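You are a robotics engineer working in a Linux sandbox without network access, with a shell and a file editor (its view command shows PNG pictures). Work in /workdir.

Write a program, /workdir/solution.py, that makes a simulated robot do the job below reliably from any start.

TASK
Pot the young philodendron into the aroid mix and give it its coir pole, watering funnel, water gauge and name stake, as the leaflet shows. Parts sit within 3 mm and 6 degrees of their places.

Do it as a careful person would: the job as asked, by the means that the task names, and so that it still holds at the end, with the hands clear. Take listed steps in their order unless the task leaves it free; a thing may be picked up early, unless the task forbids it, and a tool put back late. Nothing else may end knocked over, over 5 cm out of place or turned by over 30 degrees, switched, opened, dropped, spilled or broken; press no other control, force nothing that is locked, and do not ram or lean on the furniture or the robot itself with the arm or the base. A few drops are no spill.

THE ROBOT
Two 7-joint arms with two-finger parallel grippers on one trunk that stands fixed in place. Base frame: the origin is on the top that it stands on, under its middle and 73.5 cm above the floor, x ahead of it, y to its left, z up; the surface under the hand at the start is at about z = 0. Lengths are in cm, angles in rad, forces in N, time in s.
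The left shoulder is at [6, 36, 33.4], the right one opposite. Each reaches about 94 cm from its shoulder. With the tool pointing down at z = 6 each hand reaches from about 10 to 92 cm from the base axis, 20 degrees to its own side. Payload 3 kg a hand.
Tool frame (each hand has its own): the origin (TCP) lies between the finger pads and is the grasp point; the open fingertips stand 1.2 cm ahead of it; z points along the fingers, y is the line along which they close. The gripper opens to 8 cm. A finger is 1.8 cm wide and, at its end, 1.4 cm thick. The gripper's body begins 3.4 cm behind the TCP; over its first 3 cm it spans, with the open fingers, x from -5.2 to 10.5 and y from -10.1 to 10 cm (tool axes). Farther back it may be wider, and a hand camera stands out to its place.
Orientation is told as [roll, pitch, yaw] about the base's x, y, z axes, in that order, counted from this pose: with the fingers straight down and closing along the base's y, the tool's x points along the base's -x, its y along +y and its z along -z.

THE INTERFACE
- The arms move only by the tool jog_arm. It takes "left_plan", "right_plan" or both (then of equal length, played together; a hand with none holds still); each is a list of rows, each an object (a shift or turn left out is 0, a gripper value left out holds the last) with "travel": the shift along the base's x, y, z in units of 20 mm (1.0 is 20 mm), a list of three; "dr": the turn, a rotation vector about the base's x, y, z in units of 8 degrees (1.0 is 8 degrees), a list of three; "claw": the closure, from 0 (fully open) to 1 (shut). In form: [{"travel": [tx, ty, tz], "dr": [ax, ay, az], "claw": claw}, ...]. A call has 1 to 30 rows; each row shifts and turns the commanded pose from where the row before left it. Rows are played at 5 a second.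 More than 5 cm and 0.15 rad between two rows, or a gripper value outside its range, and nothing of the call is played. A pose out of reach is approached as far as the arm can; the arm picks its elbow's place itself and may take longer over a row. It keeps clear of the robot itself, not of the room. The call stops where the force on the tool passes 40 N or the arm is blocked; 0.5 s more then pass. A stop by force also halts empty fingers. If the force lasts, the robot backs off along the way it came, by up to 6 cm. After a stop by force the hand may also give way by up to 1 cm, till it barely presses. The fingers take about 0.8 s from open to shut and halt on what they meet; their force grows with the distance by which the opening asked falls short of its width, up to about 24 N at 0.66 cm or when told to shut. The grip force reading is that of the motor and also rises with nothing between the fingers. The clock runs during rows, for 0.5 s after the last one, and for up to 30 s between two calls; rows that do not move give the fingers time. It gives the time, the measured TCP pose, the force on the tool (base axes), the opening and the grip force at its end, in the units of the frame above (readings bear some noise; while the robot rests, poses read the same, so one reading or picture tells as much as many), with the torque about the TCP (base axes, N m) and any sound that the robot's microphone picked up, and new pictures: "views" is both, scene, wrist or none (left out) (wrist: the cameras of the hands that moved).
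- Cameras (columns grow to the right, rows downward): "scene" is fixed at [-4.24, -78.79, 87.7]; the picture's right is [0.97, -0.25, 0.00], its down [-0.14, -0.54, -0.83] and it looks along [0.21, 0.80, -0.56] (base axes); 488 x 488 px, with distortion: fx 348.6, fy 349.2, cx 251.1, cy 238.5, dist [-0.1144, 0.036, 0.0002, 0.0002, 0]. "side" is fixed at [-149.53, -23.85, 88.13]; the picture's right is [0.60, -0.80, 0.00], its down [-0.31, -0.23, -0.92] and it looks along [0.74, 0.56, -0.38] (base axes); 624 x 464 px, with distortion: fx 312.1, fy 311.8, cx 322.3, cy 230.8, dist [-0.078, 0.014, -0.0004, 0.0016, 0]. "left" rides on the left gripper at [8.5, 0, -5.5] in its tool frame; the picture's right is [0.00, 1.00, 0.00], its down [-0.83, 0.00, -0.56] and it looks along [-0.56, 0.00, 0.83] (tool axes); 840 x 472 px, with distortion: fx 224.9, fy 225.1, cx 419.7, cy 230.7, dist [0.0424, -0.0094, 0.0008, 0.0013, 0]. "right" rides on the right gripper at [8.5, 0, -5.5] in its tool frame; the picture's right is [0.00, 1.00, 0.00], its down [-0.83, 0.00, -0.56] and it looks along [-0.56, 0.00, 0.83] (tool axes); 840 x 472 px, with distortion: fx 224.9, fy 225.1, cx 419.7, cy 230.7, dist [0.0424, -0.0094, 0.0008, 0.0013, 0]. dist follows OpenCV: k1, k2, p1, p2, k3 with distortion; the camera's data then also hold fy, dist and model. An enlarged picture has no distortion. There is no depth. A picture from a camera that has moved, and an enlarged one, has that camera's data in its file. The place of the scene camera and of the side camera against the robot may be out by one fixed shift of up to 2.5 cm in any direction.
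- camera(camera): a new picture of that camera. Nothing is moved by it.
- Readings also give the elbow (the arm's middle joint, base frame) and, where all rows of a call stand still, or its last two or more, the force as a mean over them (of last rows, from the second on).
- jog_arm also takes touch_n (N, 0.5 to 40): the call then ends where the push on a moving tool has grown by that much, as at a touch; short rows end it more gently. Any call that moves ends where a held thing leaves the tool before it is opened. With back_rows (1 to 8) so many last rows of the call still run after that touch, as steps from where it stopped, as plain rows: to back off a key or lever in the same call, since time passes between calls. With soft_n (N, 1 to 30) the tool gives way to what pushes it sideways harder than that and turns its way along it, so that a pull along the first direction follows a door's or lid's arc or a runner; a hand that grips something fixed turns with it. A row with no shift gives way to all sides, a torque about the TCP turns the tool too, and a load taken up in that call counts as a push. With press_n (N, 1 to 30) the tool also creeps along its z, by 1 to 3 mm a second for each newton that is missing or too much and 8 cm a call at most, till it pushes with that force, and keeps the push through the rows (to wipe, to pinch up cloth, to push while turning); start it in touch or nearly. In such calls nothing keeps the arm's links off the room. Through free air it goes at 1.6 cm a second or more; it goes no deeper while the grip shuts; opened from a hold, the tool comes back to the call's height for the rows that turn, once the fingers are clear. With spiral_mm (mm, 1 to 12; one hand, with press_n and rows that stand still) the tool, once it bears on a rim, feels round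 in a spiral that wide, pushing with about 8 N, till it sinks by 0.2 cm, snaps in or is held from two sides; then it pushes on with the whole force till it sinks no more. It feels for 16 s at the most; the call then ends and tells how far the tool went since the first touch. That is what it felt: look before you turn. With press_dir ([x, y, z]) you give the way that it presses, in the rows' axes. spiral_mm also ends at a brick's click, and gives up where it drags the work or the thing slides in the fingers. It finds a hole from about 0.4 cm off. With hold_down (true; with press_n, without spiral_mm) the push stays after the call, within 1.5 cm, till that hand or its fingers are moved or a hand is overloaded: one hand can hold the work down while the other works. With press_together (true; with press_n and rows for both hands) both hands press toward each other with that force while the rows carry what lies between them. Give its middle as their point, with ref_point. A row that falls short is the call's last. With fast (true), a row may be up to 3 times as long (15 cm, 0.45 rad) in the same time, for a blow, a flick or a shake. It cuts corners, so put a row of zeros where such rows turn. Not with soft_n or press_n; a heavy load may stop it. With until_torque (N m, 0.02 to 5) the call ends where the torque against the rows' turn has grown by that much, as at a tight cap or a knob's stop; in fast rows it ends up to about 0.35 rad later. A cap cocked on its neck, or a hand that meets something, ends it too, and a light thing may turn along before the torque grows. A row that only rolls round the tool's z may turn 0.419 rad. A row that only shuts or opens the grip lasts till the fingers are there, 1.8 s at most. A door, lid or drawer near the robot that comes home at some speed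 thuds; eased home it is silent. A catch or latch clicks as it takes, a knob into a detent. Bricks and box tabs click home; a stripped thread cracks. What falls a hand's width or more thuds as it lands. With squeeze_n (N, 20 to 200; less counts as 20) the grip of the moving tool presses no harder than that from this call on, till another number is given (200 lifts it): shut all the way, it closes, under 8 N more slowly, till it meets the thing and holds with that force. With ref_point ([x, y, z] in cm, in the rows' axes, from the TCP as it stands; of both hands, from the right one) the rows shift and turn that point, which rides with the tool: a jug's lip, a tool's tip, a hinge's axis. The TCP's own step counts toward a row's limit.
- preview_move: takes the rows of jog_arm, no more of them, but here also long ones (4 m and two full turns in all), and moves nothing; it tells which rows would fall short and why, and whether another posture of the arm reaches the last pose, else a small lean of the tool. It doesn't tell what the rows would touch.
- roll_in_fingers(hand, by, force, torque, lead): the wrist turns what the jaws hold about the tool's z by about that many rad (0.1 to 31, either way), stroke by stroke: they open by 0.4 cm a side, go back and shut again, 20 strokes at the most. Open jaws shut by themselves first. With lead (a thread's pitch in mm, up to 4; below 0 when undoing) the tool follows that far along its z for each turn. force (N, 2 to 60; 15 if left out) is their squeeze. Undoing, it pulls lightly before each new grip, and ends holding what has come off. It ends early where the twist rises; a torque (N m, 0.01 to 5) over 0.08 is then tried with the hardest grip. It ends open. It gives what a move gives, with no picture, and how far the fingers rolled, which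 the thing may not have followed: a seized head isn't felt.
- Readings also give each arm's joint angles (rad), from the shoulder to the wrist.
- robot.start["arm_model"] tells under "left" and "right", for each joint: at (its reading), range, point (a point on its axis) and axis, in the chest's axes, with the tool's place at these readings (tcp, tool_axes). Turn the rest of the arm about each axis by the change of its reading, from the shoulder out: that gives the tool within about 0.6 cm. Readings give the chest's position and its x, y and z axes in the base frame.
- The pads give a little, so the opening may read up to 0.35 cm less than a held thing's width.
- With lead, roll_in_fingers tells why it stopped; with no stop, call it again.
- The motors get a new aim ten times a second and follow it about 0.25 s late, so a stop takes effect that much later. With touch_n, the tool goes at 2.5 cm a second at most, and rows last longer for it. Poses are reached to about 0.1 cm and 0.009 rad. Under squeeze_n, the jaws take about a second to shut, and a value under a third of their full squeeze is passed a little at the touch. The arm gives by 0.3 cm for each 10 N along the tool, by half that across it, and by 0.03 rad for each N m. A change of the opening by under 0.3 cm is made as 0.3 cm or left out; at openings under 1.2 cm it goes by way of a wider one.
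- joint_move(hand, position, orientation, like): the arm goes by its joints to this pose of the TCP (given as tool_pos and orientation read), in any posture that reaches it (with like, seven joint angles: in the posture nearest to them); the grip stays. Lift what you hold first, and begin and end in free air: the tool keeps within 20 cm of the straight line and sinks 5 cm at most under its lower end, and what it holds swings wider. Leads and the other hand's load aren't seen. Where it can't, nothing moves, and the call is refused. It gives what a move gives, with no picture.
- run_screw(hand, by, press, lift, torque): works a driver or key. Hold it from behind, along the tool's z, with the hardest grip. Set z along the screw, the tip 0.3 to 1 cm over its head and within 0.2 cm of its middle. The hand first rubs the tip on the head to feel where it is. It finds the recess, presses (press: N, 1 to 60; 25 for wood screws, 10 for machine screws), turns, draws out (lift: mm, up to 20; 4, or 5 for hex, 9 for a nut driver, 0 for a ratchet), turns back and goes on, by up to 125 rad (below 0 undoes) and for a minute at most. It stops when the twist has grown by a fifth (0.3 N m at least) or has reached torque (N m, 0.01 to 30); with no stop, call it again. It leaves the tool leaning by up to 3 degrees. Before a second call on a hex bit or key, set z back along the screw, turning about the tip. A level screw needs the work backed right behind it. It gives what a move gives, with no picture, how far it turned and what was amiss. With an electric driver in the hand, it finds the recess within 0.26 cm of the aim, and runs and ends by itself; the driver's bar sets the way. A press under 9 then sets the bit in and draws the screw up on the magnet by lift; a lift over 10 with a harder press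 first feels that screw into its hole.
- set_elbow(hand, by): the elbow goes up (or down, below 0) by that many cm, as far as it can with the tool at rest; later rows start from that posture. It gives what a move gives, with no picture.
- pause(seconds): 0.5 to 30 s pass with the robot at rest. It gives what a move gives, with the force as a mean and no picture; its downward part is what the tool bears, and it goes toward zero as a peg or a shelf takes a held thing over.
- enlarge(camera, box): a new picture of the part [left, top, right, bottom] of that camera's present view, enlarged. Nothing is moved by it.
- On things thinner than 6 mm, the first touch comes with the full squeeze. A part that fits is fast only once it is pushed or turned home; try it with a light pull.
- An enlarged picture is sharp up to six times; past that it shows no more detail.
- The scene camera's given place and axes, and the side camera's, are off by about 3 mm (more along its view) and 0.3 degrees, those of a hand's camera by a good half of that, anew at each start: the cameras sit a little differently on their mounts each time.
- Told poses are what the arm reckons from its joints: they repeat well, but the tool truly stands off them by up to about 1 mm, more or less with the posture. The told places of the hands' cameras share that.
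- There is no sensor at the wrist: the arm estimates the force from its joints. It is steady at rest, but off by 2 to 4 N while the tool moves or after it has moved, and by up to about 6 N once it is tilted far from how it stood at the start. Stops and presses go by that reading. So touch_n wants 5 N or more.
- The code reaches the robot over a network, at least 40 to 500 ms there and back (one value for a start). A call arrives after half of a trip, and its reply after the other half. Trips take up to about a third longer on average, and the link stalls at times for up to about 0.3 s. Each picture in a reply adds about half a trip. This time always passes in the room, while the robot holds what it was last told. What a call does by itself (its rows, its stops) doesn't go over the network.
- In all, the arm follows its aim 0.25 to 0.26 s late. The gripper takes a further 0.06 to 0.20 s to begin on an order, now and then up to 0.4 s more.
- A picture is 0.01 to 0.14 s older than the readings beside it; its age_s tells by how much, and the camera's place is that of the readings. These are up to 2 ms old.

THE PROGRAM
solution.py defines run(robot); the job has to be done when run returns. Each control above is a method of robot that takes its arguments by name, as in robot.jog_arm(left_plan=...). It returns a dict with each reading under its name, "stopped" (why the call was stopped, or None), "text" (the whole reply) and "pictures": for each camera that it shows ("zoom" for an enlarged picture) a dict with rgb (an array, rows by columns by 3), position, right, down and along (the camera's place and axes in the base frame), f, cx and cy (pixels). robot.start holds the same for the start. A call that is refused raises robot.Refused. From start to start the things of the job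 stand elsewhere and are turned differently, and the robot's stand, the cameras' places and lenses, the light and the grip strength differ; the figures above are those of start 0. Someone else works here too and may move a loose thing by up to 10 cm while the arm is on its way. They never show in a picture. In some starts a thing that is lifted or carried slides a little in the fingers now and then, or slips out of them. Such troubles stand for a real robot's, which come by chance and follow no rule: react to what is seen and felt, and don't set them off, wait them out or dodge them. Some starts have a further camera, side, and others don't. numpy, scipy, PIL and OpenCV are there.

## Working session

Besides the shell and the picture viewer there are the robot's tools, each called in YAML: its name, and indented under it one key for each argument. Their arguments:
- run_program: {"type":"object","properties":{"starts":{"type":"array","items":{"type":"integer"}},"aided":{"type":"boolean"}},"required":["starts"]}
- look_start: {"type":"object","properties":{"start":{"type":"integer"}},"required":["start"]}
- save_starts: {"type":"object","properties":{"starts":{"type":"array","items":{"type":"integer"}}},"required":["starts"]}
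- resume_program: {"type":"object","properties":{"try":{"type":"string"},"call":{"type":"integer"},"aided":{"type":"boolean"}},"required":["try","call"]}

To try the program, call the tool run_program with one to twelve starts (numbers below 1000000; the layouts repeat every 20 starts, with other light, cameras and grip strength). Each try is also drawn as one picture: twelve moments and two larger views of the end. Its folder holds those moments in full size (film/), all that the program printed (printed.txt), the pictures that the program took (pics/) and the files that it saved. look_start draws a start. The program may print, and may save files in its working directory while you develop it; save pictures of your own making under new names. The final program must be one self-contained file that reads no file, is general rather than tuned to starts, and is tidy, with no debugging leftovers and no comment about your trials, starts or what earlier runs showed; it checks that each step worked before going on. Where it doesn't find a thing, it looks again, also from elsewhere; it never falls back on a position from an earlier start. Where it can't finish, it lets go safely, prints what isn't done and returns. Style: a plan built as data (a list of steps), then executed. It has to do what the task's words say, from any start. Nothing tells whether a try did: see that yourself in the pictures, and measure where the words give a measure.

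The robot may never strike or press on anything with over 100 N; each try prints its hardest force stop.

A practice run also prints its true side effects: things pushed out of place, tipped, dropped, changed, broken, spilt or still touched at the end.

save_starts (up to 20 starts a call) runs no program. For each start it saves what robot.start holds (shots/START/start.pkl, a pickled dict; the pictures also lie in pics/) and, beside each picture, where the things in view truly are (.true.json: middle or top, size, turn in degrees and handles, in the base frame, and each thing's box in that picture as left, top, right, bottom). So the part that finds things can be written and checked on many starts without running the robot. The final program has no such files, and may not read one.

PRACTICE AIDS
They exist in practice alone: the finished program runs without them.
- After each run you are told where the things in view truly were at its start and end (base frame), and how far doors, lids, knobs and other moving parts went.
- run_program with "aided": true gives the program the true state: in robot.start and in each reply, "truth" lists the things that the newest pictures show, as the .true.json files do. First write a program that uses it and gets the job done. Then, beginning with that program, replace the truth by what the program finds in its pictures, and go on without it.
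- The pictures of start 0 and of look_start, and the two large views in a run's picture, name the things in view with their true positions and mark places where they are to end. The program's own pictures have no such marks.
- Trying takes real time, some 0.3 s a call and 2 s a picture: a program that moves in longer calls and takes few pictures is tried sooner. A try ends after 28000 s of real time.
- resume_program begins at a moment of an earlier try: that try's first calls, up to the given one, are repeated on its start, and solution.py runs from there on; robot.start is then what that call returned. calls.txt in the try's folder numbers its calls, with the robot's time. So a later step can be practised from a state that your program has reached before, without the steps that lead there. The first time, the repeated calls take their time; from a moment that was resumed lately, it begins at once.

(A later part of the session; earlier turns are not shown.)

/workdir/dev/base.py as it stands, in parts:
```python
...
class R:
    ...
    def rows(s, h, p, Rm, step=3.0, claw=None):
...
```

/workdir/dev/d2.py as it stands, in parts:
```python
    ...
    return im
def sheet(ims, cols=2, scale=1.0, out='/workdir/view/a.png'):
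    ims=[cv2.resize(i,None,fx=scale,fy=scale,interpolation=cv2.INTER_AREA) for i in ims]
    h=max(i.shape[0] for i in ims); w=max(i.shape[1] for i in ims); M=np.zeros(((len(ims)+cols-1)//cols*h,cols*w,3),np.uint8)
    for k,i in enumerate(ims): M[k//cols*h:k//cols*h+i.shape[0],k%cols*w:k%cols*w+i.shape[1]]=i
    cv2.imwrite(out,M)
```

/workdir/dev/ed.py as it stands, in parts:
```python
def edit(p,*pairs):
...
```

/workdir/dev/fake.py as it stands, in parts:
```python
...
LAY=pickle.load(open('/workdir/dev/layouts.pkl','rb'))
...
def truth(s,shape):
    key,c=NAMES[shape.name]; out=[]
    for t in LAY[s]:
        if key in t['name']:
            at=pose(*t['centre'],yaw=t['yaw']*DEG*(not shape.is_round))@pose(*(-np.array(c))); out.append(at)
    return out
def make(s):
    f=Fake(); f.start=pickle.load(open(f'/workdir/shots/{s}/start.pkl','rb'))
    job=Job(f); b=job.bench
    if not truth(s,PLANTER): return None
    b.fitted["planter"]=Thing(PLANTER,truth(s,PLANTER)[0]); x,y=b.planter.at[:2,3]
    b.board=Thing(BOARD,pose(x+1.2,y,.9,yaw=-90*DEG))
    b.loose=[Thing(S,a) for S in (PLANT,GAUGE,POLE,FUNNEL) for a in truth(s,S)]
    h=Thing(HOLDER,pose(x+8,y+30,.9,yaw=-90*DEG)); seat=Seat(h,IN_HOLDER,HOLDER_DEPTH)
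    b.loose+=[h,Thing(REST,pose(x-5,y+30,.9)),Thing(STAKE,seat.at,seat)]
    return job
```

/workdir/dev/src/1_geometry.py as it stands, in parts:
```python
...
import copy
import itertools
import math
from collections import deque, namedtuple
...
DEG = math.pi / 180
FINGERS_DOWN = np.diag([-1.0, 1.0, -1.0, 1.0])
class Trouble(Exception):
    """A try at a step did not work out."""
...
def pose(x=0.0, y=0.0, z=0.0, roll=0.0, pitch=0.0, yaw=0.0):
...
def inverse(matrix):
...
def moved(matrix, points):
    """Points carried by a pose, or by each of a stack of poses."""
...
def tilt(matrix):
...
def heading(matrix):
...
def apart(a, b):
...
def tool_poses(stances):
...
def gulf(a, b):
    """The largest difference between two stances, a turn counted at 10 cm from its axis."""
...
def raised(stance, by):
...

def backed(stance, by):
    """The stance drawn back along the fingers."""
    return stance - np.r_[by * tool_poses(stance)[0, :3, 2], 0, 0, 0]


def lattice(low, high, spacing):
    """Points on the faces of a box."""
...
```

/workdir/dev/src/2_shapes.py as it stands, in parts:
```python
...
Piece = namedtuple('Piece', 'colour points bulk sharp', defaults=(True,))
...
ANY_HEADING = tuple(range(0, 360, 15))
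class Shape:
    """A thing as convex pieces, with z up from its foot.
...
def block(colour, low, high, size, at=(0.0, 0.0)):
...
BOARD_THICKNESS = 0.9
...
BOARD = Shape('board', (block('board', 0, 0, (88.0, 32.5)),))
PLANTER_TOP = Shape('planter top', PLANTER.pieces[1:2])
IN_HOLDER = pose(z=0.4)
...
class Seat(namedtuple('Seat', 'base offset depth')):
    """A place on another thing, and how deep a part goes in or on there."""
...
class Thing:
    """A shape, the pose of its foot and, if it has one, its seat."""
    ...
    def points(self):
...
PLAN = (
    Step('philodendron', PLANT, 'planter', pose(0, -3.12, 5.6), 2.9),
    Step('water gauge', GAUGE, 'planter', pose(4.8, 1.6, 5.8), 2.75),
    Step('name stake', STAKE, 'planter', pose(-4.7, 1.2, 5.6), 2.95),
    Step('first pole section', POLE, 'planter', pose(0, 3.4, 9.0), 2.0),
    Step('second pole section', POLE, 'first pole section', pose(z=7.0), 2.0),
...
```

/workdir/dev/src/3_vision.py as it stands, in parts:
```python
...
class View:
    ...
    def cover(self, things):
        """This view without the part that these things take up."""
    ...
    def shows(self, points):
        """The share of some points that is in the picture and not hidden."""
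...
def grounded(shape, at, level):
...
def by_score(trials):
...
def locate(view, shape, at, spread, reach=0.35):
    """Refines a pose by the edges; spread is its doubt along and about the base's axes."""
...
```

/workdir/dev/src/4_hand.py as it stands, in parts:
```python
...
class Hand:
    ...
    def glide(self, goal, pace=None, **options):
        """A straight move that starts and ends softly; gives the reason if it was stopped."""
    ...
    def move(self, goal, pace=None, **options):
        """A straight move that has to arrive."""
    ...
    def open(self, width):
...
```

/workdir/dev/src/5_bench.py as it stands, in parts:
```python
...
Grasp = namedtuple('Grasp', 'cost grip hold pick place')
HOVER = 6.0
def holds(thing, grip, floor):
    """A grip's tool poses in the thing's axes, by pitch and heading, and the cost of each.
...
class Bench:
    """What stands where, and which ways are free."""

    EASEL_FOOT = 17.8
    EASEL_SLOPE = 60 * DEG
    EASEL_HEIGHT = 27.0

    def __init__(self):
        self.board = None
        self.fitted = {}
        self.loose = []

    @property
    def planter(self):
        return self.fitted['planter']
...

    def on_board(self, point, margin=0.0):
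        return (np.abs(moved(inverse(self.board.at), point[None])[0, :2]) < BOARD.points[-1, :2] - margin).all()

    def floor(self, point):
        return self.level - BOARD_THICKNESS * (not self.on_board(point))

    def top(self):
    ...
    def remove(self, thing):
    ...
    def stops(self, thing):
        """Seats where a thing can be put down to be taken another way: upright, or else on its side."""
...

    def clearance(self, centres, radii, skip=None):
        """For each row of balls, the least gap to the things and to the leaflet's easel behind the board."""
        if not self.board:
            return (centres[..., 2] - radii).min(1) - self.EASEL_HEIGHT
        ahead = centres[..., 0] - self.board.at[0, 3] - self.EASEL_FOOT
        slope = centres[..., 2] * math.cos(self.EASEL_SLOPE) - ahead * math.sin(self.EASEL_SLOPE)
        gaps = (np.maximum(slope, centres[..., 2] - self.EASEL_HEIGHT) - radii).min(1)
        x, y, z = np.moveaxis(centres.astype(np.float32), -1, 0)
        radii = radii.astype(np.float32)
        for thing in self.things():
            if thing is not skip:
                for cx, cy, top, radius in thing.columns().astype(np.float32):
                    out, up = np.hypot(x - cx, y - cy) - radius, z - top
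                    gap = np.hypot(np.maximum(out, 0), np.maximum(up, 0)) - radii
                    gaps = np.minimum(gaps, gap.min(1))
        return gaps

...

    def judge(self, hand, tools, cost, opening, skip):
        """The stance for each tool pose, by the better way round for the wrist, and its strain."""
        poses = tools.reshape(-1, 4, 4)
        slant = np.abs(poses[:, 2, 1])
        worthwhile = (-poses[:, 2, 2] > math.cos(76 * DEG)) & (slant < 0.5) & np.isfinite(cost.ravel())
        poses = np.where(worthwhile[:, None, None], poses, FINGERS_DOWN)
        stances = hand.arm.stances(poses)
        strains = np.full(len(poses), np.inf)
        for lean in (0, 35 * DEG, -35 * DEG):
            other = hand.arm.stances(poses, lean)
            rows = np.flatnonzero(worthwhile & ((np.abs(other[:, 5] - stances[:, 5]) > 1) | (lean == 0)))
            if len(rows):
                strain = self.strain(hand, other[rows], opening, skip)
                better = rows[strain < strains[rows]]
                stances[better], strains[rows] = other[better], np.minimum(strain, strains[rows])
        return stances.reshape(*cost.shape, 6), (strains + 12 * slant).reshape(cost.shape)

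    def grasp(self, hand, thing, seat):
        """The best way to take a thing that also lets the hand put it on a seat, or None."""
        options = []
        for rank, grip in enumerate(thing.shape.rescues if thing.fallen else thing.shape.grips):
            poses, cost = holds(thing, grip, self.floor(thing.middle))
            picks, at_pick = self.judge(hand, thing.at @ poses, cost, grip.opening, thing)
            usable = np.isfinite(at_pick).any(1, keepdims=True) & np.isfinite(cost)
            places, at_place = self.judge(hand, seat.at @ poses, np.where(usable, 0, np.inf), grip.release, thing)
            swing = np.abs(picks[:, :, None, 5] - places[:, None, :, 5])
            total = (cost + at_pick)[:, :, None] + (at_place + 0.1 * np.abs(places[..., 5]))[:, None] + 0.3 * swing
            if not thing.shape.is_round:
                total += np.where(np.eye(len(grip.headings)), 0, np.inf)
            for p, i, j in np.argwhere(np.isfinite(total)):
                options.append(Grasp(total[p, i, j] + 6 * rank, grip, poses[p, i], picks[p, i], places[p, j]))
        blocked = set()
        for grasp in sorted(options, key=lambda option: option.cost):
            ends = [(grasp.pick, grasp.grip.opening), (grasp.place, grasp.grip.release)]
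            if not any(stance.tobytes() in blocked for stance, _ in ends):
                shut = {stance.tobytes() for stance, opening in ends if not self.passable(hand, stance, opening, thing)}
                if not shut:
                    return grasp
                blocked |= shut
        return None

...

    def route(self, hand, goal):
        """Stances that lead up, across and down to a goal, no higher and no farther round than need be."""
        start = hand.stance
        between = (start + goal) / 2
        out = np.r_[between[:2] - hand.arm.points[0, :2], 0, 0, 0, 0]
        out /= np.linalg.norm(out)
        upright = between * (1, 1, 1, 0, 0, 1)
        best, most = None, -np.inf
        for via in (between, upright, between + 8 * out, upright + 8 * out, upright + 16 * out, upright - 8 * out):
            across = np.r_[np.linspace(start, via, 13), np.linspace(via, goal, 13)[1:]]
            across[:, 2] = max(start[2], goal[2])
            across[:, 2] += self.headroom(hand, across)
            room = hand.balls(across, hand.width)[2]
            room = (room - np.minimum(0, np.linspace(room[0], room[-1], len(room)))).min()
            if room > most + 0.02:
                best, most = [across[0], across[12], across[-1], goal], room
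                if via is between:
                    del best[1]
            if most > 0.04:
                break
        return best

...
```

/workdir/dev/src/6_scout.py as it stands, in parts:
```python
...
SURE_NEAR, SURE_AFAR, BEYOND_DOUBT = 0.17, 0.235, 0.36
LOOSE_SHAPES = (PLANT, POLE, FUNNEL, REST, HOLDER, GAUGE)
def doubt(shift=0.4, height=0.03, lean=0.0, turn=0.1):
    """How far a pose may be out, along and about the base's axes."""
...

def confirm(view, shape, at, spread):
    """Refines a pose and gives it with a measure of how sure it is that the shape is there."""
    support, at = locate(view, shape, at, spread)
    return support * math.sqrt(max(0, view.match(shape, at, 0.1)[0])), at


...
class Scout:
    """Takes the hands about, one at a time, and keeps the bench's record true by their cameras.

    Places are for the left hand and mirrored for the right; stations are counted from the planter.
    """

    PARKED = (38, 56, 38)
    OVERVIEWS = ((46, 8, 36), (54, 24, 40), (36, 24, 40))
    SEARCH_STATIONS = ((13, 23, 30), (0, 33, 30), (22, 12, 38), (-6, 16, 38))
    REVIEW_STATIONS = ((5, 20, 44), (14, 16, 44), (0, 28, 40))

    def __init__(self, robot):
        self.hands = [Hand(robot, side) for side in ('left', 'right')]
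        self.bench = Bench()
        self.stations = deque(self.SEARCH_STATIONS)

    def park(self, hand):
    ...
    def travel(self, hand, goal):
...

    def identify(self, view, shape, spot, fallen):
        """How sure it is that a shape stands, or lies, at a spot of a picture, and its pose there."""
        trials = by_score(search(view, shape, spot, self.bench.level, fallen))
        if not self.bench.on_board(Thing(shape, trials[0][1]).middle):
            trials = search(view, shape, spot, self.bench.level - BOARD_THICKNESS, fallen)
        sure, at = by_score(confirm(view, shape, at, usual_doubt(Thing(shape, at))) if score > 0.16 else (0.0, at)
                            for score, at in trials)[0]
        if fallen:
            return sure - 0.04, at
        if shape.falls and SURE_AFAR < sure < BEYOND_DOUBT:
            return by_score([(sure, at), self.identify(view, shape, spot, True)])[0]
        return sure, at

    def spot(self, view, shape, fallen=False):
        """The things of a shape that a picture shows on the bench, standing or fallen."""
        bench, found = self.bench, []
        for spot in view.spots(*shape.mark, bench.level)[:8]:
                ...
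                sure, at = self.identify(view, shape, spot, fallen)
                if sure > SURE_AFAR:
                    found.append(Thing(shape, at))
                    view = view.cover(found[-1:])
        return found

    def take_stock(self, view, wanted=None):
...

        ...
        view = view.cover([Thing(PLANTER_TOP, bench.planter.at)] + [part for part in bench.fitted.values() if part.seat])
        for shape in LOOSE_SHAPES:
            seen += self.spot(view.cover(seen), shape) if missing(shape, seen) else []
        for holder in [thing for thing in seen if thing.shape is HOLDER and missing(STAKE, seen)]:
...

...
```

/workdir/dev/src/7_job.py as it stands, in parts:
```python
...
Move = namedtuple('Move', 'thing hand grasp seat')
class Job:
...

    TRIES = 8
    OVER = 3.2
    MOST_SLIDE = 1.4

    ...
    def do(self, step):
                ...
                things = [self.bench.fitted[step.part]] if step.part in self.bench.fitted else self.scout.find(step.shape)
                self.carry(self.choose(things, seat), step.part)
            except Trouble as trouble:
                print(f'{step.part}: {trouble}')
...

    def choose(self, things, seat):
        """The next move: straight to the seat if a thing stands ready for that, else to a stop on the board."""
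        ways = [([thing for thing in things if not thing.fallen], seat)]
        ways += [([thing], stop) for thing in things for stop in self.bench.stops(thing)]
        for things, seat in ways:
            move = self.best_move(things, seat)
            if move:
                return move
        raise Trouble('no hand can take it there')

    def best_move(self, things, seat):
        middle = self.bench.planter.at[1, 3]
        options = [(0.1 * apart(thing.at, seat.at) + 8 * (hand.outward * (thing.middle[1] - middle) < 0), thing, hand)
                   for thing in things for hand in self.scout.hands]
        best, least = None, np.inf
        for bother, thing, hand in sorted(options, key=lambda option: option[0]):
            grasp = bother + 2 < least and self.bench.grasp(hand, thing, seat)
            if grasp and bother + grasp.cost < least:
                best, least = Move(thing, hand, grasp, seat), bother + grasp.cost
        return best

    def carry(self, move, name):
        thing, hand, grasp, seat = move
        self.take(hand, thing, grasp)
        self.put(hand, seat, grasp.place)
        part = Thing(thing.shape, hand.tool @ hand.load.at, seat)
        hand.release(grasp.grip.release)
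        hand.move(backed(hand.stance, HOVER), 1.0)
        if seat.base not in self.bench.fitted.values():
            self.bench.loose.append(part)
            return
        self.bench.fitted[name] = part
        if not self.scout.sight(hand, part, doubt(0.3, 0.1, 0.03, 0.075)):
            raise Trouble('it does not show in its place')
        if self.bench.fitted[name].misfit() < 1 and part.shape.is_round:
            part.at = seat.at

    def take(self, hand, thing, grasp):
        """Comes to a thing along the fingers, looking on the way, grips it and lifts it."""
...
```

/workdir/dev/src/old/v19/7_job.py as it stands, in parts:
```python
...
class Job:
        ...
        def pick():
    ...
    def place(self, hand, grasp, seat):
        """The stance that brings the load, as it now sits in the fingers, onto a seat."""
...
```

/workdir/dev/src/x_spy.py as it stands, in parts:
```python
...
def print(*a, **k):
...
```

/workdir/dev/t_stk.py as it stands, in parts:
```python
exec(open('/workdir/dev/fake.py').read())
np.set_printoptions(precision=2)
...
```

```bash
cd /workdir; python - <<'EOF'
exec(open('dev/ed.py').read())
edit('2_shapes.py',("""PLANTER_TOP = Shape""","""LEAFLET_SLOPE = 60 * DEG
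LEAFLET = Shape('leaflet', (
    Piece('white', moved(pose(roll=LEAFLET_SLOPE), block('white', 0, 0, (42.4, 30.6), at=(0, 15.3)).points), None),
))
PLANTER_TOP = Shape"""))
s=open('dev/src/5_bench.py').read()
a=s.index("    def clearance("); b=s.index("    def judge(")
s=s[:a]+'''    def easel_gaps(self, points):
        """How far points are from the leaflet's easel; till its ends have been seen, it runs all along the board."""
        at = self.leaflet.at if self.leaflet else self.board.at @ pose(y=self.NEAREST_EASEL, z=-BOARD_THICKNESS)
        along, behind, up = np.moveaxis(moved(inverse(at), points), -1, 0)
        slope = up * math.cos(LEAFLET_SLOPE) - behind * math.sin(LEAFLET_SLOPE)
        beside = np.abs(along) - LEAFLET.points[-1, 0] if self.leaflet else -np.inf
        return np.maximum(np.maximum(slope, up - LEAFLET.points[-1, 2]), beside) - 0.5

    def clearance(self, centres, radii, skip=None, ample=3.0):
        """For each row of balls, the least gap to the things and the easel, or else what counts as ample."""
        if not self.board:
            return (centres[..., 2] - radii).min(1) - LEAFLET.points[-1, 2]
        gaps = np.minimum(self.easel_gaps(centres) - radii, ample)
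        x, y, z = np.moveaxis(centres, -1, 0)
        for thing in self.things():
            if thing is not skip:
                columns = thing.columns()
                middle = columns.mean(0)
                extent = (np.linalg.norm(columns[:, :2] - middle[:2], axis=1) + columns[:, 3]).max() + radii + ample
                near = (z < columns[:, 2].max() + radii + ample) & ((x - middle[0]) ** 2 + (y - middle[1]) ** 2 < extent ** 2)
                offsets = (centres[near][:, None] - columns[:, :3]).astype(np.float32)
                out = np.maximum(np.hypot(offsets[..., 0], offsets[..., 1]) - columns[:, 3].astype(np.float32), 0)
                reach = np.hypot(out, np.maximum(offsets[..., 2], 0)).min(1)
                gaps[near] = np.minimum(gaps[near], reach - radii[near.nonzero()[1]])
        return gaps.min(1)

    def strain(self, hand, stances, opening, skip=None):
        """How tight each stance is: 0 with room all round, infinite where it can't be taken."""
        centres, radii, room = hand.balls(stances, opening)
        gap = self.clearance(centres, radii, skip)
        low = (centres[..., 2] - radii - self.floor(centres)).min(1)
        tight = (3 - gap) ** 2 + 20 * np.maximum(0, 0.9 - gap) ** 2 + 100 * np.maximum(0, 0.25 - room) ** 2
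        return np.where((gap > 0.1) & (low > 0.03) & (room > 0.03), tight, np.inf)

'''+s[b:]
a=s.index("    def grasp("); b=s.index("    def route(")
s=s[:a]+'''    def picks(self, hand, thing):
        """For each grip: its tool poses in the thing's axes, and the stance and cost of taking the thing so."""
        picks = []
        for rank, grip in enumerate(thing.shape.rescues if thing.fallen else thing.shape.grips):
            poses, cost = holds(thing, grip, self.floor(thing.middle))
            stances, strain = self.judge(hand, thing.at @ poses, cost, grip.opening, thing)
            picks.append((grip, poses, stances, cost + strain + 6 * rank))
        return picks

    def grasp(self, hand, thing, picks, seat):
        """The best of the picks that also lets the hand put the thing on a seat, or None."""
        options = []
        for grip, poses, takes, at_take in picks:
            usable = np.isfinite(at_take).any(1, keepdims=True) if thing.shape.is_round else np.isfinite(at_take)
            usable = np.where(usable, np.zeros(at_take.shape), np.inf)
            places, at_place = self.judge(hand, seat.at @ poses, usable, grip.release, thing)
            swing = np.abs(takes[:, :, None, 5] - places[:, None, :, 5])
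            total = at_take[:, :, None] + (at_place + 0.1 * np.abs(places[..., 5]))[:, None] + 0.3 * swing
            if not thing.shape.is_round:
                total += np.where(np.eye(len(grip.headings)), 0, np.inf)
            for p, i, j in np.argwhere(np.isfinite(total)):
                options.append(Grasp(total[p, i, j], grip, poses[p, i], takes[p, i], places[p, j]))
        return min(options, key=lambda option: option.cost, default=None)

    def shove(self, hands, thing):
        """The hand, with its first and last stance, whose shut fingertips best push a thing into the open, or None."""
        columns, middle, floor = thing.columns(), thing.middle, self.floor(thing.middle)
        balls = np.c_[columns[:, :2], columns[:, 2] - columns[:, 3]]
        options = []
        for bearing in heading(thing.at) + np.radians(ANY_HEADING):
            way = np.array([math.cos(bearing), math.sin(bearing), 0])
            shifts = np.arange(25)[:, None] * way
            room = self.clearance(balls + shifts[:, None], columns[:, 3], thing, ample=9)
            free = (room > min(room[0], 0.5) - 0.4) & (self.floor(middle + shifts) == floor) & self.on_board(middle + shifts, -9)
            rolling = thing.shape.is_round * np.linalg.norm(np.cross(way, thing.at[:3, 2] * (1, 1, 0)))
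            options += [(room[far] - room[0] - 0.1 * far - 2.5 * rolling, (bearing, way, far))
                        for far in range(4, 25, 4) if free[:far + 2].all()]
        for _, (bearing, way, far) in by_score(options)[:40]:
            start = middle + way * (((balls - middle) @ way - columns[:, 3]).min() - 2.2)
            end = middle + way * (((thing.points - middle) @ way).min() - 1.2 + far)
            line = np.linspace(start, end, 4)
            line[:, 2] = max(self.floor(line + aside).max() for aside in lattice((-2, -2, 0), (2, 2, 0), 9)) + 1.5
            tools = np.array([[pose(*tip, 0, pitch * DEG, bearing + turn * DEG) @ FINGERS_DOWN @ pose(z=-0.2) for tip in line]
                              for pitch in range(-45, 46, 15) for turn in (0, 90, 180, 270)])
            trials = []
            for hand in hands:
                stances, strain = self.judge(hand, tools[:, 0], np.zeros(len(tools)), 0, None)
                for stance, cost in zip(stances[np.isfinite(strain)], strain[np.isfinite(strain)]):
                    path = stance + np.c_[line - line[0], np.zeros((4, 3))]
                    trials.append((-cost - self.strain(hand, path, 0, thing).max() - abs(stance[4]), (hand, path[0], path[-1])))
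            if trials and np.isfinite(by_score(trials)[0][0]):
                return by_score(trials)[0][1]
        return None

'''+s[b:]
open('dev/src/5_bench.py','w').write(s)
edit('5_bench.py',("""    EASEL_FOOT = 17.8
    EASEL_SLOPE = 60 * DEG
    EASEL_HEIGHT = 27.0
""","""    NEAREST_EASEL = 18.3
"""),("        self.board = None\n","        self.board = self.leaflet = None\n"),
("""    def on_board(self, point, margin=0.0):
        return (np.abs(moved(inverse(self.board.at), point[None])[0, :2]) < BOARD.points[-1, :2] - margin).all()

    def floor(self, point):
        return self.level - BOARD_THICKNESS * (not self.on_board(point))
""","""    def on_board(self, points, margin=0.0):
        return (np.abs((points - self.board.at[:3, 3]) @ self.board.at[:3, :2]) < BOARD.points[-1, :2] - margin).all(-1)

    def floor(self, points):
        return self.level - BOARD_THICKNESS * ~self.on_board(points)
"""),
('''        """The stance for each tool pose, by the better way round for the wrist, and its strain."""''',
'''        """The stance for each tool pose, by the better way round for the wrist, and its strain.

        The hand has to be able to come to the stance along its fingers, and to rise from it.
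        """'''),
("""                strain = self.strain(hand, other[rows], opening, skip)
""","""                strain = self.strain(hand, other[rows], opening, skip)
                for back, up in ((HOVER, 0), (HOVER / 2, 0), (HOVER / 2, 6)):
                    live = np.flatnonzero(np.isfinite(strain))
                    way = raised(backed(other[rows[live]], back), up)
                    strain[live[np.isinf(self.strain(hand, way, opening, skip))]] = np.inf
"""))
edit('1_geometry.py',('''def backed(stance, by):
    """The stance drawn back along the fingers."""
    return stance - np.r_[by * tool_poses(stance)[0, :3, 2], 0, 0, 0]
''','''def backed(stances, by):
    """Stances drawn back along the fingers."""
    return stances - by * np.pad(tool_poses(stances)[:, :3, 2], ((0, 0), (0, 3))).reshape(stances.shape)
'''))
edit('6_scout.py',("""    def identify(""",'''    def find_leaflet(self, view):
        """Places the leaflet behind the board, if a picture shows a corner of its foot."""
        guesses = [self.bench.board.at @ pose(aside, 19.5, -BOARD_THICKNESS) for aside in range(-12, 13, 2)]
        sure, at = by_score(confirm(view, LEAFLET, guess, doubt(1.5, 0, turn=0.05), 1.5) for guess in guesses)[0]
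        if sure > SURE_AFAR and view.shows(moved(at, LEAFLET.points[::2] * (1.1, 1, 1))):
            self.bench.leaflet = Thing(LEAFLET, at)

    def identify('''),
("def confirm(view, shape, at, spread):","def confirm(view, shape, at, spread, reach=0.35):"),
("locate(view, shape, at, spread)\n","locate(view, shape, at, spread, reach)\n"),
("""        for shape in LOOSE_SHAPES:
""","""        if not bench.leaflet:
            self.find_leaflet(view)
        for shape in LOOSE_SHAPES:
"""),
("""                if sure > SURE_AFAR:
                    found.append(Thing(shape, at))
                    view = view.cover(found[-1:])
""","""                thing = Thing(shape, at)
                if sure > SURE_AFAR and (not thing.fallen or view.shows(thing.points) > 0.75):
                    found.append(thing)
                    view = view.cover([thing])
"""),("((13, 23, 30),","((17, 23, 31),"))
s=open('dev/src/7_job.py').read()
a=s.index("    def choose("); b=s.index("    def carry(")
s=s[:a]+'''    def choose(self, things, seat):
        """The next move: straight to the seat if a thing stands ready for that, else to a stop on the board."""
        @functools.cache
        def picks(hand, thing):
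            return self.bench.picks(hand, thing)

        middle = self.bench.planter.at[1, 3]
        ways = [([thing for thing in things if not thing.fallen], seat)]
        ways += [([thing], stop) for thing in things for stop in self.bench.stops(thing)]
        for things, seat in ways:
            options = [(0.1 * apart(thing.at, seat.at) + 8 * (hand.outward * (thing.middle[1] - middle) < 0), thing, hand)
                       for thing in things for hand in self.scout.hands]
            best, least = None, np.inf
            for bother, thing, hand in sorted(options, key=lambda option: option[0]):
                grasp = bother + 2 < least and self.bench.grasp(hand, thing, picks(hand, thing), seat)
                if grasp and bother + grasp.cost < least:
                    best, least = Move(thing, hand, grasp, seat), bother + grasp.cost
            if best:
                return best
        return None

    def shove(self, things):
        """Pushes one of some things, which no hand can take where they are, into the open."""
        for thing in things:
            push = not thing.is_sunk and self.bench.shove(self.scout.hands, thing)
            if push:
                hand, start, end = push
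                hand.open(0)
                self.scout.travel(hand, raised(start, HOVER))
                hand.move(start, 1.0, touch_n=8)
                hand.glide(end, 1.0, touch_n=10)
                hand.move(hand.stance + (start - end) / gulf(start, end))
                hand.move(raised(hand.stance, HOVER), 1.0)
                self.bench.remove(thing)
                return
        raise Trouble('no hand can take it there')

'''+s[b:]
open('dev/src/7_job.py','w').write(s)
edit('7_job.py',("""                self.carry(self.choose(things, seat), step.part)
""","""                move = self.choose(things, seat)
                if move:
                    self.carry(move, step.part)
                else:
                    self.shove(things)
"""),("TRIES = 8","TRIES = 12"))
edit('1_geometry.py',("import itertools\n","import functools\nimport itertools\n"))
EOF
python --version; python -c "import scipy,numpy;print(scipy.__version__,numpy.__version__)"
cat > dev/t_plan.py <<'EOF'
exec(open('/workdir/dev/fake.py').read())
for s in map(int, sys.argv[1:]):
    job=make(s)
    if not job: continue
    b=job.bench; out=f'{s:2d} '; t0=time.time()
    for step in PLAN:
        seat=Seat(b.fitted[step.base],step.offset,step.depth)
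        c=[t for t in b.loose if t.shape is step.shape]
        if c:
            m=job.choose(c,seat)
            if m:
                th,h,g,to=m
                ga=[b.clearance(*h.balls(x[None],w)[:2],th)[0] for x,w in ((g.pick,g.grip.opening),(g.place,g.grip.release))]
                out+=' %s%s%d p%d %d>%d c%.1f,%.1f|'%('' if to is seat else 'STOP',h.side[0],th.shape.grips.index(g.grip),round(g.pick[4]/DEG),round(g.pick[5]/DEG),round(g.place[5]/DEG),*np.minimum(ga,9))
            else: out+=' NONE |'; th=c[0]
            b.remove(th)
        else: out+=' - |'
        b.fitted[step.part]=Thing(step.shape,seat.at,seat)
    print(out,'%.0fs'%(time.time()-t0),flush=True)
EOF
python - <<'EOF'
s=open('/workdir/dev/fake.py').read()
s=s.replace("    return job","""    for t in LAY[s]:
        if 'leaflet' in t['name']: b.leaflet=Thing(LEAFLET,pose(*t['centre'][:2],yaw=t['yaw']*DEG)@pose(y=-9.65))
    return job""")
open('/workdir/dev/fake.py','w').write(s)
EOF
python dev/t_plan.py 0 1 3
```

```text
Python 3.13.15
1.16.1 2.3.5
 0  l0 p10 87>-168 c3.0,3.0| l0 p20 0>0 c3.0,1.3| l0 p60 90>90 c2.7,0.8| r0 p20 15>15 c3.0,1.2| r0 p10 30>30 c3.0,3.0| r0 p10 0>0 c3.0,3.0| r1 p15 0>0 c3.0,3.0| 12s
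 1  l0 p10 53>-168 c3.0,3.0| l0 p20 75>0 c2.8,1.3| l0 p60 90>90 c2.7,0.8| r0 p20 15>15 c2.9,1.2| r0 p10 60>60 c2.6,3.0| r0 p10 0>0 c3.0,3.0| r1 p25 -15>-15 c3.0,3.0| 12s
 3  l0 p-5 -166>-168 c3.0,3.0| l0 p30 -150>-75 c3.0,1.6| l0 p50 90>90 c2.7,0.7| r0 p20 -30>15 c2.8,1.2| r0 p10 0>0 c3.0,3.0| r0 p40 15>15 c3.0,3.0| r1 p15 0>0 c3.0,3.0| 11s
```

```bash
cd /workdir; python -m cProfile -s tottime dev/t_plan.py 3 | head -22 | cut -c1-150
```

```text
 3  l0 p-5 -166>-168 c3.0,3.0| l0 p30 -150>-75 c3.0,1.6| l0 p50 90>90 c2.7,0.7| r0 p20 -30>15 c2.8,1.2| r0 p10 0>0 c3.0,3.0| r0 p40 15>15 c3.0,3.0| r1
         3677062 function calls (3662413 primitive calls) in 13.126 seconds

   Ordered by: internal time

   ncalls  tottime  percall  cumtime  percall filename:lineno(function)
      246    1.660    0.007    2.676    0.011 5_bench.py:107(clearance)
       13    1.578    0.121    2.796    0.215 5_bench.py:9(holds)
    44558    1.476    0.000    1.476    0.000 {method 'reduce' of 'numpy.ufunc' objects}
     4428    1.307    0.000    2.058    0.000 4_hand.py:36(chain)
      246    0.798    0.003    5.623    0.023 4_hand.py:48(solve)
     3560    0.723    0.000    0.766    0.000 _linalg.py:1689(svd)
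     4850    0.707    0.000    0.838    0.000 1_geometry.py:70(tool_poses)
     3191    0.326    0.000    0.337    0.000 1_geometry.py:49(moved)
     9224    0.239    0.000    0.452    0.000 numeric.py:2373(isclose)
    40664    0.223    0.000    0.223    0.000 {method 'astype' of 'numpy.ndarray' objects}
     2479    0.220    0.000    0.220    0.000 {method 'nonzero' of 'numpy.ndarray' objects}
    40520    0.218    0.000    0.391    0.000 _shape_base_impl.py:1211(tile)
     4428    0.189    0.000    0.245    0.000 _linalg.py:382(solve)
      245    0.182    0.001    0.388    0.002 5_bench.py:48(on_board)
    11361    0.140    0.000    0.156    0.000 shape_base.py:380(stack)
     7592    0.128    0.000    0.168    0.000 _index_tricks_impl.py:344(__getitem__)
```

```bash
cd /workdir; cat > dev/t_mc.py <<'EOF'
import os
os.environ['OMP_NUM_THREADS']=os.environ['OPENBLAS_NUM_THREADS']='1'
exec(open('/workdir/dev/fake.py').read())
def scene(seed):
    rng=np.random.default_rng(seed)
    job=None
    while job is None or len(job.bench.loose)<9: s=int(rng.integers(20)); job=make(s)
    b=job.bench; k=int(rng.integers(7))
    for step in PLAN[:k+1]:
        seat=Seat(b.fitted[step.base],step.offset,step.depth)
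        th=min((t for t in b.loose if t.shape is step.shape),key=lambda t:apart(t.at,seat.at)); b.remove(th)
        if step is not PLAN[k]: b.fitted[step.part]=Thing(step.shape,seat.at,seat)
    S=th.shape
    def gap(t):
        c=t.columns(); return b.clearance(np.c_[c[:,:2],c[:,2]-c[:,3]][None],c[:,3],None)[0]
    while True:
        side,ang=S.falls[rng.integers(len(S.falls))] if rng.random()<.8 else (0,0)
        if S is STAKE: side,ang=90,90
        at=pose(pitch=ang*DEG,yaw=rng.uniform(0,7))@pose(yaw=-side*DEG)
        p=th.middle+(seat.at[:3,3]-th.middle)*max(0,rng.uniform(-1,1))+rng.normal(0,6,3)
        at=pose(*(p-Thing(S,at).middle))@at
        t=Thing(S,grounded(S,at,b.floor(p)))
        if gap(t)<0 or not b.on_board(p,-12) or len(set(b.on_board(t.points[::5])))>1 and not b.on_board(p,.5): continue
        if S is POLE and ang and rng.random()<.6:
            d=np.cross(at[:3,2],(0,0,1))*rng.choice([-1,1])*.2
            for _ in range(rng.integers(60)):
                q=Thing(S,grounded(S,pose(*d)@t.at,b.floor(t.middle+d)))
                if gap(q)<0 or not b.on_board(q.middle,-12): break
                t=q
        b.loose.append(t); return s,k,job,t,seat,gap(t)
if __name__=='__main__':
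  for seed in map(int,sys.argv[1:]):
    s,k,job,t,seat,g=scene(seed); b=job.bench; t0=time.time()
    out=f'{seed} s{s} {PLAN[k].part[:10]} tilt{tilt(t.at)/DEG:.0f} at{t.middle[:2]-b.planter.at[:2,3]} ax{math.atan2(t.at[1,2],t.at[0,2])/DEG:.0f} gap{g:.1f}:'
    for n in range(7):
        m=job.choose([t],seat)
        if m and m.seat is seat: out+=' FIT'; break
        if m:
            out+=' stop%.0f'%(tilt(m.seat.at)/DEG); b.remove(t)
            at=m.seat.at if not t.shape.is_round else tool_poses(m.grasp.place)[0]@inverse(m.grasp.hold)
            t=Thing(t.shape,at,m.seat); b.loose.append(t); continue
        p=not t.is_sunk and b.shove(job.scout.hands,t)
        if not p: out+=' NONE'; break
        d=(p[2]-p[1])[:3]; u=d/np.linalg.norm(d)
        far=(p[2][:3]+1.2*u-t.middle)@u-((t.points-t.middle)@u).min()
        t.at=pose(*u*far)@t.at; out+=' shove%s'%(u[:2]*far)
    else: out+=' LOOP'
    print(out,'%.0fs'%(time.time()-t0),flush=True)
EOF
(python dev/t_mc.py $(seq 0 2 79) > /tmp/mc0.txt 2>&1 &) ; timeout 560 python dev/t_mc.py $(seq 1 2 79) > /tmp/mc1.txt 2>&1; cat /tmp/mc0.txt /tmp/mc1.txt | sort -n
```

```text
0 s12 first pole tilt90 at[  0.8 -19.1] ax15 gap-2.1: stop0 FIT 3s
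1 s9 first pole tilt90 at[  1.5 -11.8] ax-140 gap-2.1: shove[2.9 2.5] NONE 16s
2 s16 water gaug tilt93 at[27.2 40.6] ax-33 gap-1.0: stop0 FIT 4s
3 s16 philodendr tilt66 at[ 3.6 17.3] ax46 gap-2.4: stop0 FIT 1s
4 s18 funnel tilt0 at[  4.  -21.8] ax0 gap-2.6: FIT 2s
5 s13 third pole tilt0 at[  5.6 -14.2] ax0 gap-2.1: FIT 2s
6 s8 first pole tilt90 at[ 9.3 -9.3] ax-108 gap-2.1: shove[1.2 3.7] NONE 14s
7 s18 second pol tilt0 at[ 13.2 -19.2] ax0 gap-2.1: FIT 2s
8 s6 water gaug tilt93 at[ 1.5 38.4] ax-168 gap-1.0: stop93 stop0 FIT 8s
9 s8 funnel tilt78 at[  6.2 -15.6] ax-48 gap-2.6: stop0 FIT 3s
10 s15 funnel tilt180 at[  9.2 -31.5] ax60 gap-2.6: shove[-2.8 -2.8] shove[-2.  -3.4] shove[2.  3.5] shove[-2.  -3.4] shove[2.  3.5] shove[-2.  -3.4] shove[2.  3.5] LOOP 29s
11 s2 philodendr tilt70 at[-6.  20.8] ax12 gap-2.4: stop70 stop70 stop70 stop70 stop70 stop70 stop70 LOOP 23s
12 s12 water gaug tilt0 at[23.1 30.3] ax0 gap-1.0: FIT 2s
13 s16 third pole tilt0 at[ -0.8 -20.9] ax0 gap-2.1: FIT 1s
14 s3 third pole tilt90 at[ -5.8 -25.6] ax160 gap-2.1: stop0 FIT 2s
15 s18 second pol tilt90 at[ 0.4 11.9] ax-177 gap-2.1: NONE 9s
16 s10 first pole tilt0 at[ -1.  -13.8] ax0 gap-2.1: FIT 1s
17 s16 philodendr tilt82 at[ 5.8 14.1] ax148 gap-2.4: shove[-3.7  1.2] shove[-15.3   4.8] stop82 stop82 stop82 stop82 stop82 LOOP 16s
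18 s4 third pole tilt90 at[  5.2 -20.6] ax49 gap-2.1: stop0 FIT 2s
19 s11 name stake tilt90 at[12.  21.3] ax110 gap-0.2: stop90 stop0 FIT 1s
20 s5 water gaug tilt93 at[ 1.9 18.7] ax180 gap-1.0: stop0 FIT 4s
21 s6 third pole tilt90 at[-14.6 -38.2] ax-75 gap-2.1: stop90 stop0 FIT 3s
22 s15 name stake tilt90 at[-1.6 35.7] ax-98 gap-0.2: stop90 stop0 FIT 1s
23 s0 second pol tilt90 at[  6.7 -22.8] ax-73 gap-2.1: stop0 FIT 3s
24 s6 third pole tilt90 at[ -3.8 -23. ] ax-157 gap-2.1: stop0 FIT 2s
25 s10 water gaug tilt93 at[12.7 30.8] ax87 gap-1.0: shove[ 3.7 11.3] stop0 FIT 5s
26 s9 first pole tilt90 at[-15.6 -27.6] ax103 gap-2.1: stop90 stop0 FIT 4s
27 s0 second pol tilt90 at[  4.2 -19.5] ax49 gap-2.1: stop0 FIT 3s
28 s13 third pole tilt0 at[ 13.7 -17.7] ax0 gap-2.1: FIT 1s
29 s18 philodendr tilt82 at[-6.5 19.4] ax106 gap-2.4: stop82 stop82 stop82 stop82 stop82 stop82 stop82 LOOP 15s
30 s2 water gaug tilt93 at[ 9.8 21.8] ax160 gap-1.0: stop93 stop93 stop0 FIT 7s
31 s10 funnel tilt180 at[  5.9 -15.8] ax-170 gap-2.6: shove[-2.  -3.5] shove[-3.9  0. ] shove[3.9 0. ] shove[-3.9  0. ] shove[3.9 0. ] shove[-3.9  0. ] shove[3.9 0. ] LOOP 33s
32 s3 funnel tilt180 at[-2.8 -9.7] ax130 gap-2.6: NONE 12s
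33 s8 name stake tilt90 at[12.8 24.9] ax102 gap-0.2: shove[-0.4 -8. ] stop0 FIT 2s
34 s1 philodendr tilt0 at[ 0.7 14.9] ax0 gap-2.4: FIT 0s
35 s2 name stake tilt90 at[ 8.  21.5] ax20 gap-0.2: stop90 stop0 FIT 1s
36 s3 name stake tilt90 at[ 6.3 22.9] ax162 gap-0.2: stop90 stop90 stop90 stop90 stop90 stop90 stop90 LOOP 3s
37 s3 second pol tilt90 at[14.9 -6. ] ax28 gap-2.1: stop90 stop90 stop0 FIT 7s
38 s4 first pole tilt90 at[ -0.8 -17.6] ax160 gap-2.1: NONE 5s
39 s19 first pole tilt90 at[10.8 -5.9] ax17 gap-2.1: stop90 stop90 stop0 FIT 8s
40 s11 third pole tilt90 at[ -4.4 -48.8] ax18 gap-2.1: stop0 FIT 3s
41 s13 funnel tilt180 at[13.8 -8.6] ax-28 gap-2.6: shove[-3.9 -1. ] shove[-2.  -3.5] shove[2.8 2.8] shove[-2.  -3.5] NONE 40s
42 s1 third pole tilt90 at[ -2.  -22.3] ax-16 gap-2.1: stop0 FIT 2s
43 s10 second pol tilt90 at[  5.  -17.4] ax169 gap-2.1: stop90 stop0 FIT 4s
44 s13 philodendr tilt65 at[ 3.1 17.7] ax29 gap-2.4: stop0 FIT 2s
45 s18 second pol tilt90 at[14.7 -1.4] ax164 gap-2.1: NONE 5s
46 s10 funnel tilt180 at[  4.9 -38.9] ax156 gap-2.6: shove[-3.4  1.9] shove[-3.4  1.9] shove[-3.3  1.9] shove[-3.3  1.9] shove[-3.3  1.9] shove[ 3.4 -2. ] shove[-3.3  1.9] LOOP 31s
47 s1 third pole tilt90 at[  5.3 -28.7] ax-173 gap-2.1: stop0 FIT 3s
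48 s2 name stake tilt90 at[-0.2 27.4] ax-81 gap-0.2: stop0 FIT 1s
49 s0 name stake tilt90 at[ 6.5 18.6] ax-110 gap-0.2: stop90 stop0 FIT 1s
50 s15 third pole tilt0 at[13. -3.] ax0 gap-2.1: FIT 2s
51 s18 funnel tilt78 at[ -2.9 -14.6] ax89 gap-2.6: stop78 stop0 FIT 6s
52 s19 second pol tilt90 at[ 12.8 -13.2] ax-152 gap-2.1: stop90 stop0 FIT 4s
53 s15 philodendr tilt0 at[15.9 24.6] ax0 gap-2.4: FIT 0s
54 s6 water gaug tilt93 at[-1.3 35.1] ax32 gap-1.0: stop93 stop0 FIT 7s
55 s19 third pole tilt0 at[  7.8 -25.4] ax0 gap-2.1: FIT 1s
56 s0 funnel tilt180 at[  8.2 -21. ] ax-142 gap-2.6: shove[-3.4 -2. ] shove[-3.4 -2. ] shove[3.4 2. ] shove[-3.4 -2. ] shove[3.4 2. ] shove[-3.4 -2. ] shove[3.4 2. ] LOOP 30s
57 s1 second pol tilt90 at[ 13.8 -13.8] ax-23 gap-2.1: NONE 7s
58 s10 name stake tilt90 at[ 3.5 28.7] ax97 gap-0.2: shove[  1.6 -11.9] stop0 FIT 1s
59 s15 second pol tilt0 at[ -7.9 -23.7] ax0 gap-2.1: FIT 1s
60 s3 name stake tilt90 at[ 9.5 18.7] ax37 gap-0.2: stop90 stop90 stop90 stop90 stop90 stop90 stop90 LOOP 3s
61 s8 name stake tilt90 at[ 1.2 19.3] ax-76 gap-0.2: stop90 stop0 FIT 1s
62 s8 second pol tilt90 at[13.1  7.3] ax48 gap-2.1: stop0 FIT 2s
63 s9 first pole tilt0 at[ 8.7 -8.5] ax0 gap-2.1: FIT 1s
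64 s10 funnel tilt78 at[ 11.3 -15. ] ax128 gap-2.6: stop78 stop0 FIT 6s
65 s3 philodendr tilt88 at[ 7.2 21.7] ax4 gap-2.4: stop88 stop88 stop88 stop88 stop88 stop88 stop88 LOOP 13s
66 s18 funnel tilt180 at[ -3.8 -32.3] ax-110 gap-2.6: shove[1.  3.9] shove[1.  3.9] shove[1.  3.8] shove[-1.  -3.8] shove[1.  3.8] shove[-1.  -3.8] shove[1.  3.8] LOOP 31s
67 s15 name stake tilt90 at[11.7 28.1] ax119 gap-0.2: shove[ 3.3 11.5] stop0 FIT 1s
68 s9 first pole tilt0 at[ 9.8 -6.4] ax0 gap-2.1: FIT 2s
69 s1 second pol tilt90 at[ 12.8 -12.9] ax3 gap-2.1: shove[2.7 3. ] stop90 stop90 stop0 FIT 15s
70 s12 name stake tilt90 at[-4.1 20.6] ax27 gap-0.2: stop0 FIT 1s
71 s19 water gaug tilt93 at[ 6.2 38.2] ax-122 gap-1.0: stop93 stop0 FIT 6s
72 s19 third pole tilt90 at[ 10.3 -31.3] ax93 gap-2.1: stop90 stop0 FIT 4s
73 s16 first pole tilt90 at[ 16.5 -16.8] ax-22 gap-2.1: stop90 stop0 FIT 5s
74 s3 funnel tilt180 at[  8.2 -27.2] ax-92 gap-2.6: shove[ 0.  -3.9] shove[0.  3.9] shove[ 0.  -3.9] shove[0.  3.9] shove[ 0.  -3.9] shove[0.  3.9] shove[ 0.  -3.9] LOOP 32s
75 s13 water gaug tilt93 at[ 3.3 20.9] ax-94 gap-1.0: stop93 stop0 FIT 7s
76 s11 third pole tilt0 at[  7.7 -29.4] ax0 gap-2.1: FIT 1s
77 s1 third pole tilt90 at[ 13.2 -33.2] ax136 gap-2.1: stop0 FIT 3s
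78 s8 water gaug tilt93 at[ 3.6 36.5] ax-24 gap-1.0: stop0 FIT 4s
79 s2 funnel tilt180 at[  3.2 -38. ] ax14 gap-2.6: shove[3.9 1. ] shove[-3.8 -1. ] shove[-3.8 -1. ] shove[3.9 1. ] shove[-3.8 -1. ] shove[3.9 1. ] shove[-3.8 -1. ] LOOP 23s
```

```bash
cd /workdir; cat > dev/t_mcplot.py <<'EOF'
__name__='x'
exec(open('/workdir/dev/t_mc.py').read())
def plot(b,t,title,extra=None):
    im=np.full((300,560,3),255,np.uint8); c=b.planter.at[:2,3]
    P=lambda p: np.c_[(p[:,1]-c[1])*5.5+280,(p[:,0]-c[0])*5.5+120]
    for th in [b.board,b.leaflet,*b.things()]:
        if th:
            for pc in th.shape.pieces:
                h=cv2.convexHull(P(moved(th.at,pc.points)).astype(np.int32))
                cv2.polylines(im,[h],True,(0,0,255) if th is t else (80,80,80),1,cv2.LINE_AA)
    cv2.putText(im,title,(3,14),0,.5,(255,0,0),1); return im
if len(sys.argv)>1:
    ims=[]
    for seed in map(int,sys.argv[1:]):
        s,k,job,t,seat,g=scene(seed); ims.append(plot(job.bench,t,f'{seed}'))
    while len(ims)%3: ims.append(ims[0]*0)
    cv2.imwrite('/workdir/view/a.png',np.vstack([np.hstack(ims[i:i+3]) for i in range(0,len(ims),3)]))
EOF
python dev/t_mcplot.py 1 6 15 38 45 57 32 41 69
cat > /tmp/f.py <<'EOF'
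__name__='x'
exec(open('/workdir/dev/t_mc.py').read())
s,k,job,t,seat,g=scene(74); b=job.bench; h=job.scout.hands[1]
for grip in FUNNEL.rescues:
    poses,cost=holds(t,grip,b.floor(t.middle)); print(np.isfinite(cost).sum(1))
for grip,poses,st,c in b.picks(h,t): print(np.isfinite(c).sum(1))
for stop in b.stops(t)[:9:3]:
    print(np.isfinite(b.judge(h,stop.at@poses,np.zeros(c.shape),grip.release,t)[1]).sum(1))
EOF
python /tmp/f.py
```

```text
[24 24 24 24 24 24 24 24 24 24 24 24 24 24 24 24 24 24 24 24 24 24 24 24 24 24 24 24 24 24 24 24 24 24 24 24 24 24 24 24 24 24 24]
[24 24 24 24 24 24 24]
[0 0 0 0 0 0 0 0 0 0 0 0 0 0 0 0 0 0 0 0 0 0 0 0 0 0 0 0 0 0 0 0 0 0 0 0 0 0 0 0 0 0 0]
[ 0  0  0  0  0  3 14]
[1 1 1 1 0 0 0]
[1 1 1 1 0 0 0]
[1 1 1 1 0 0 0]
```

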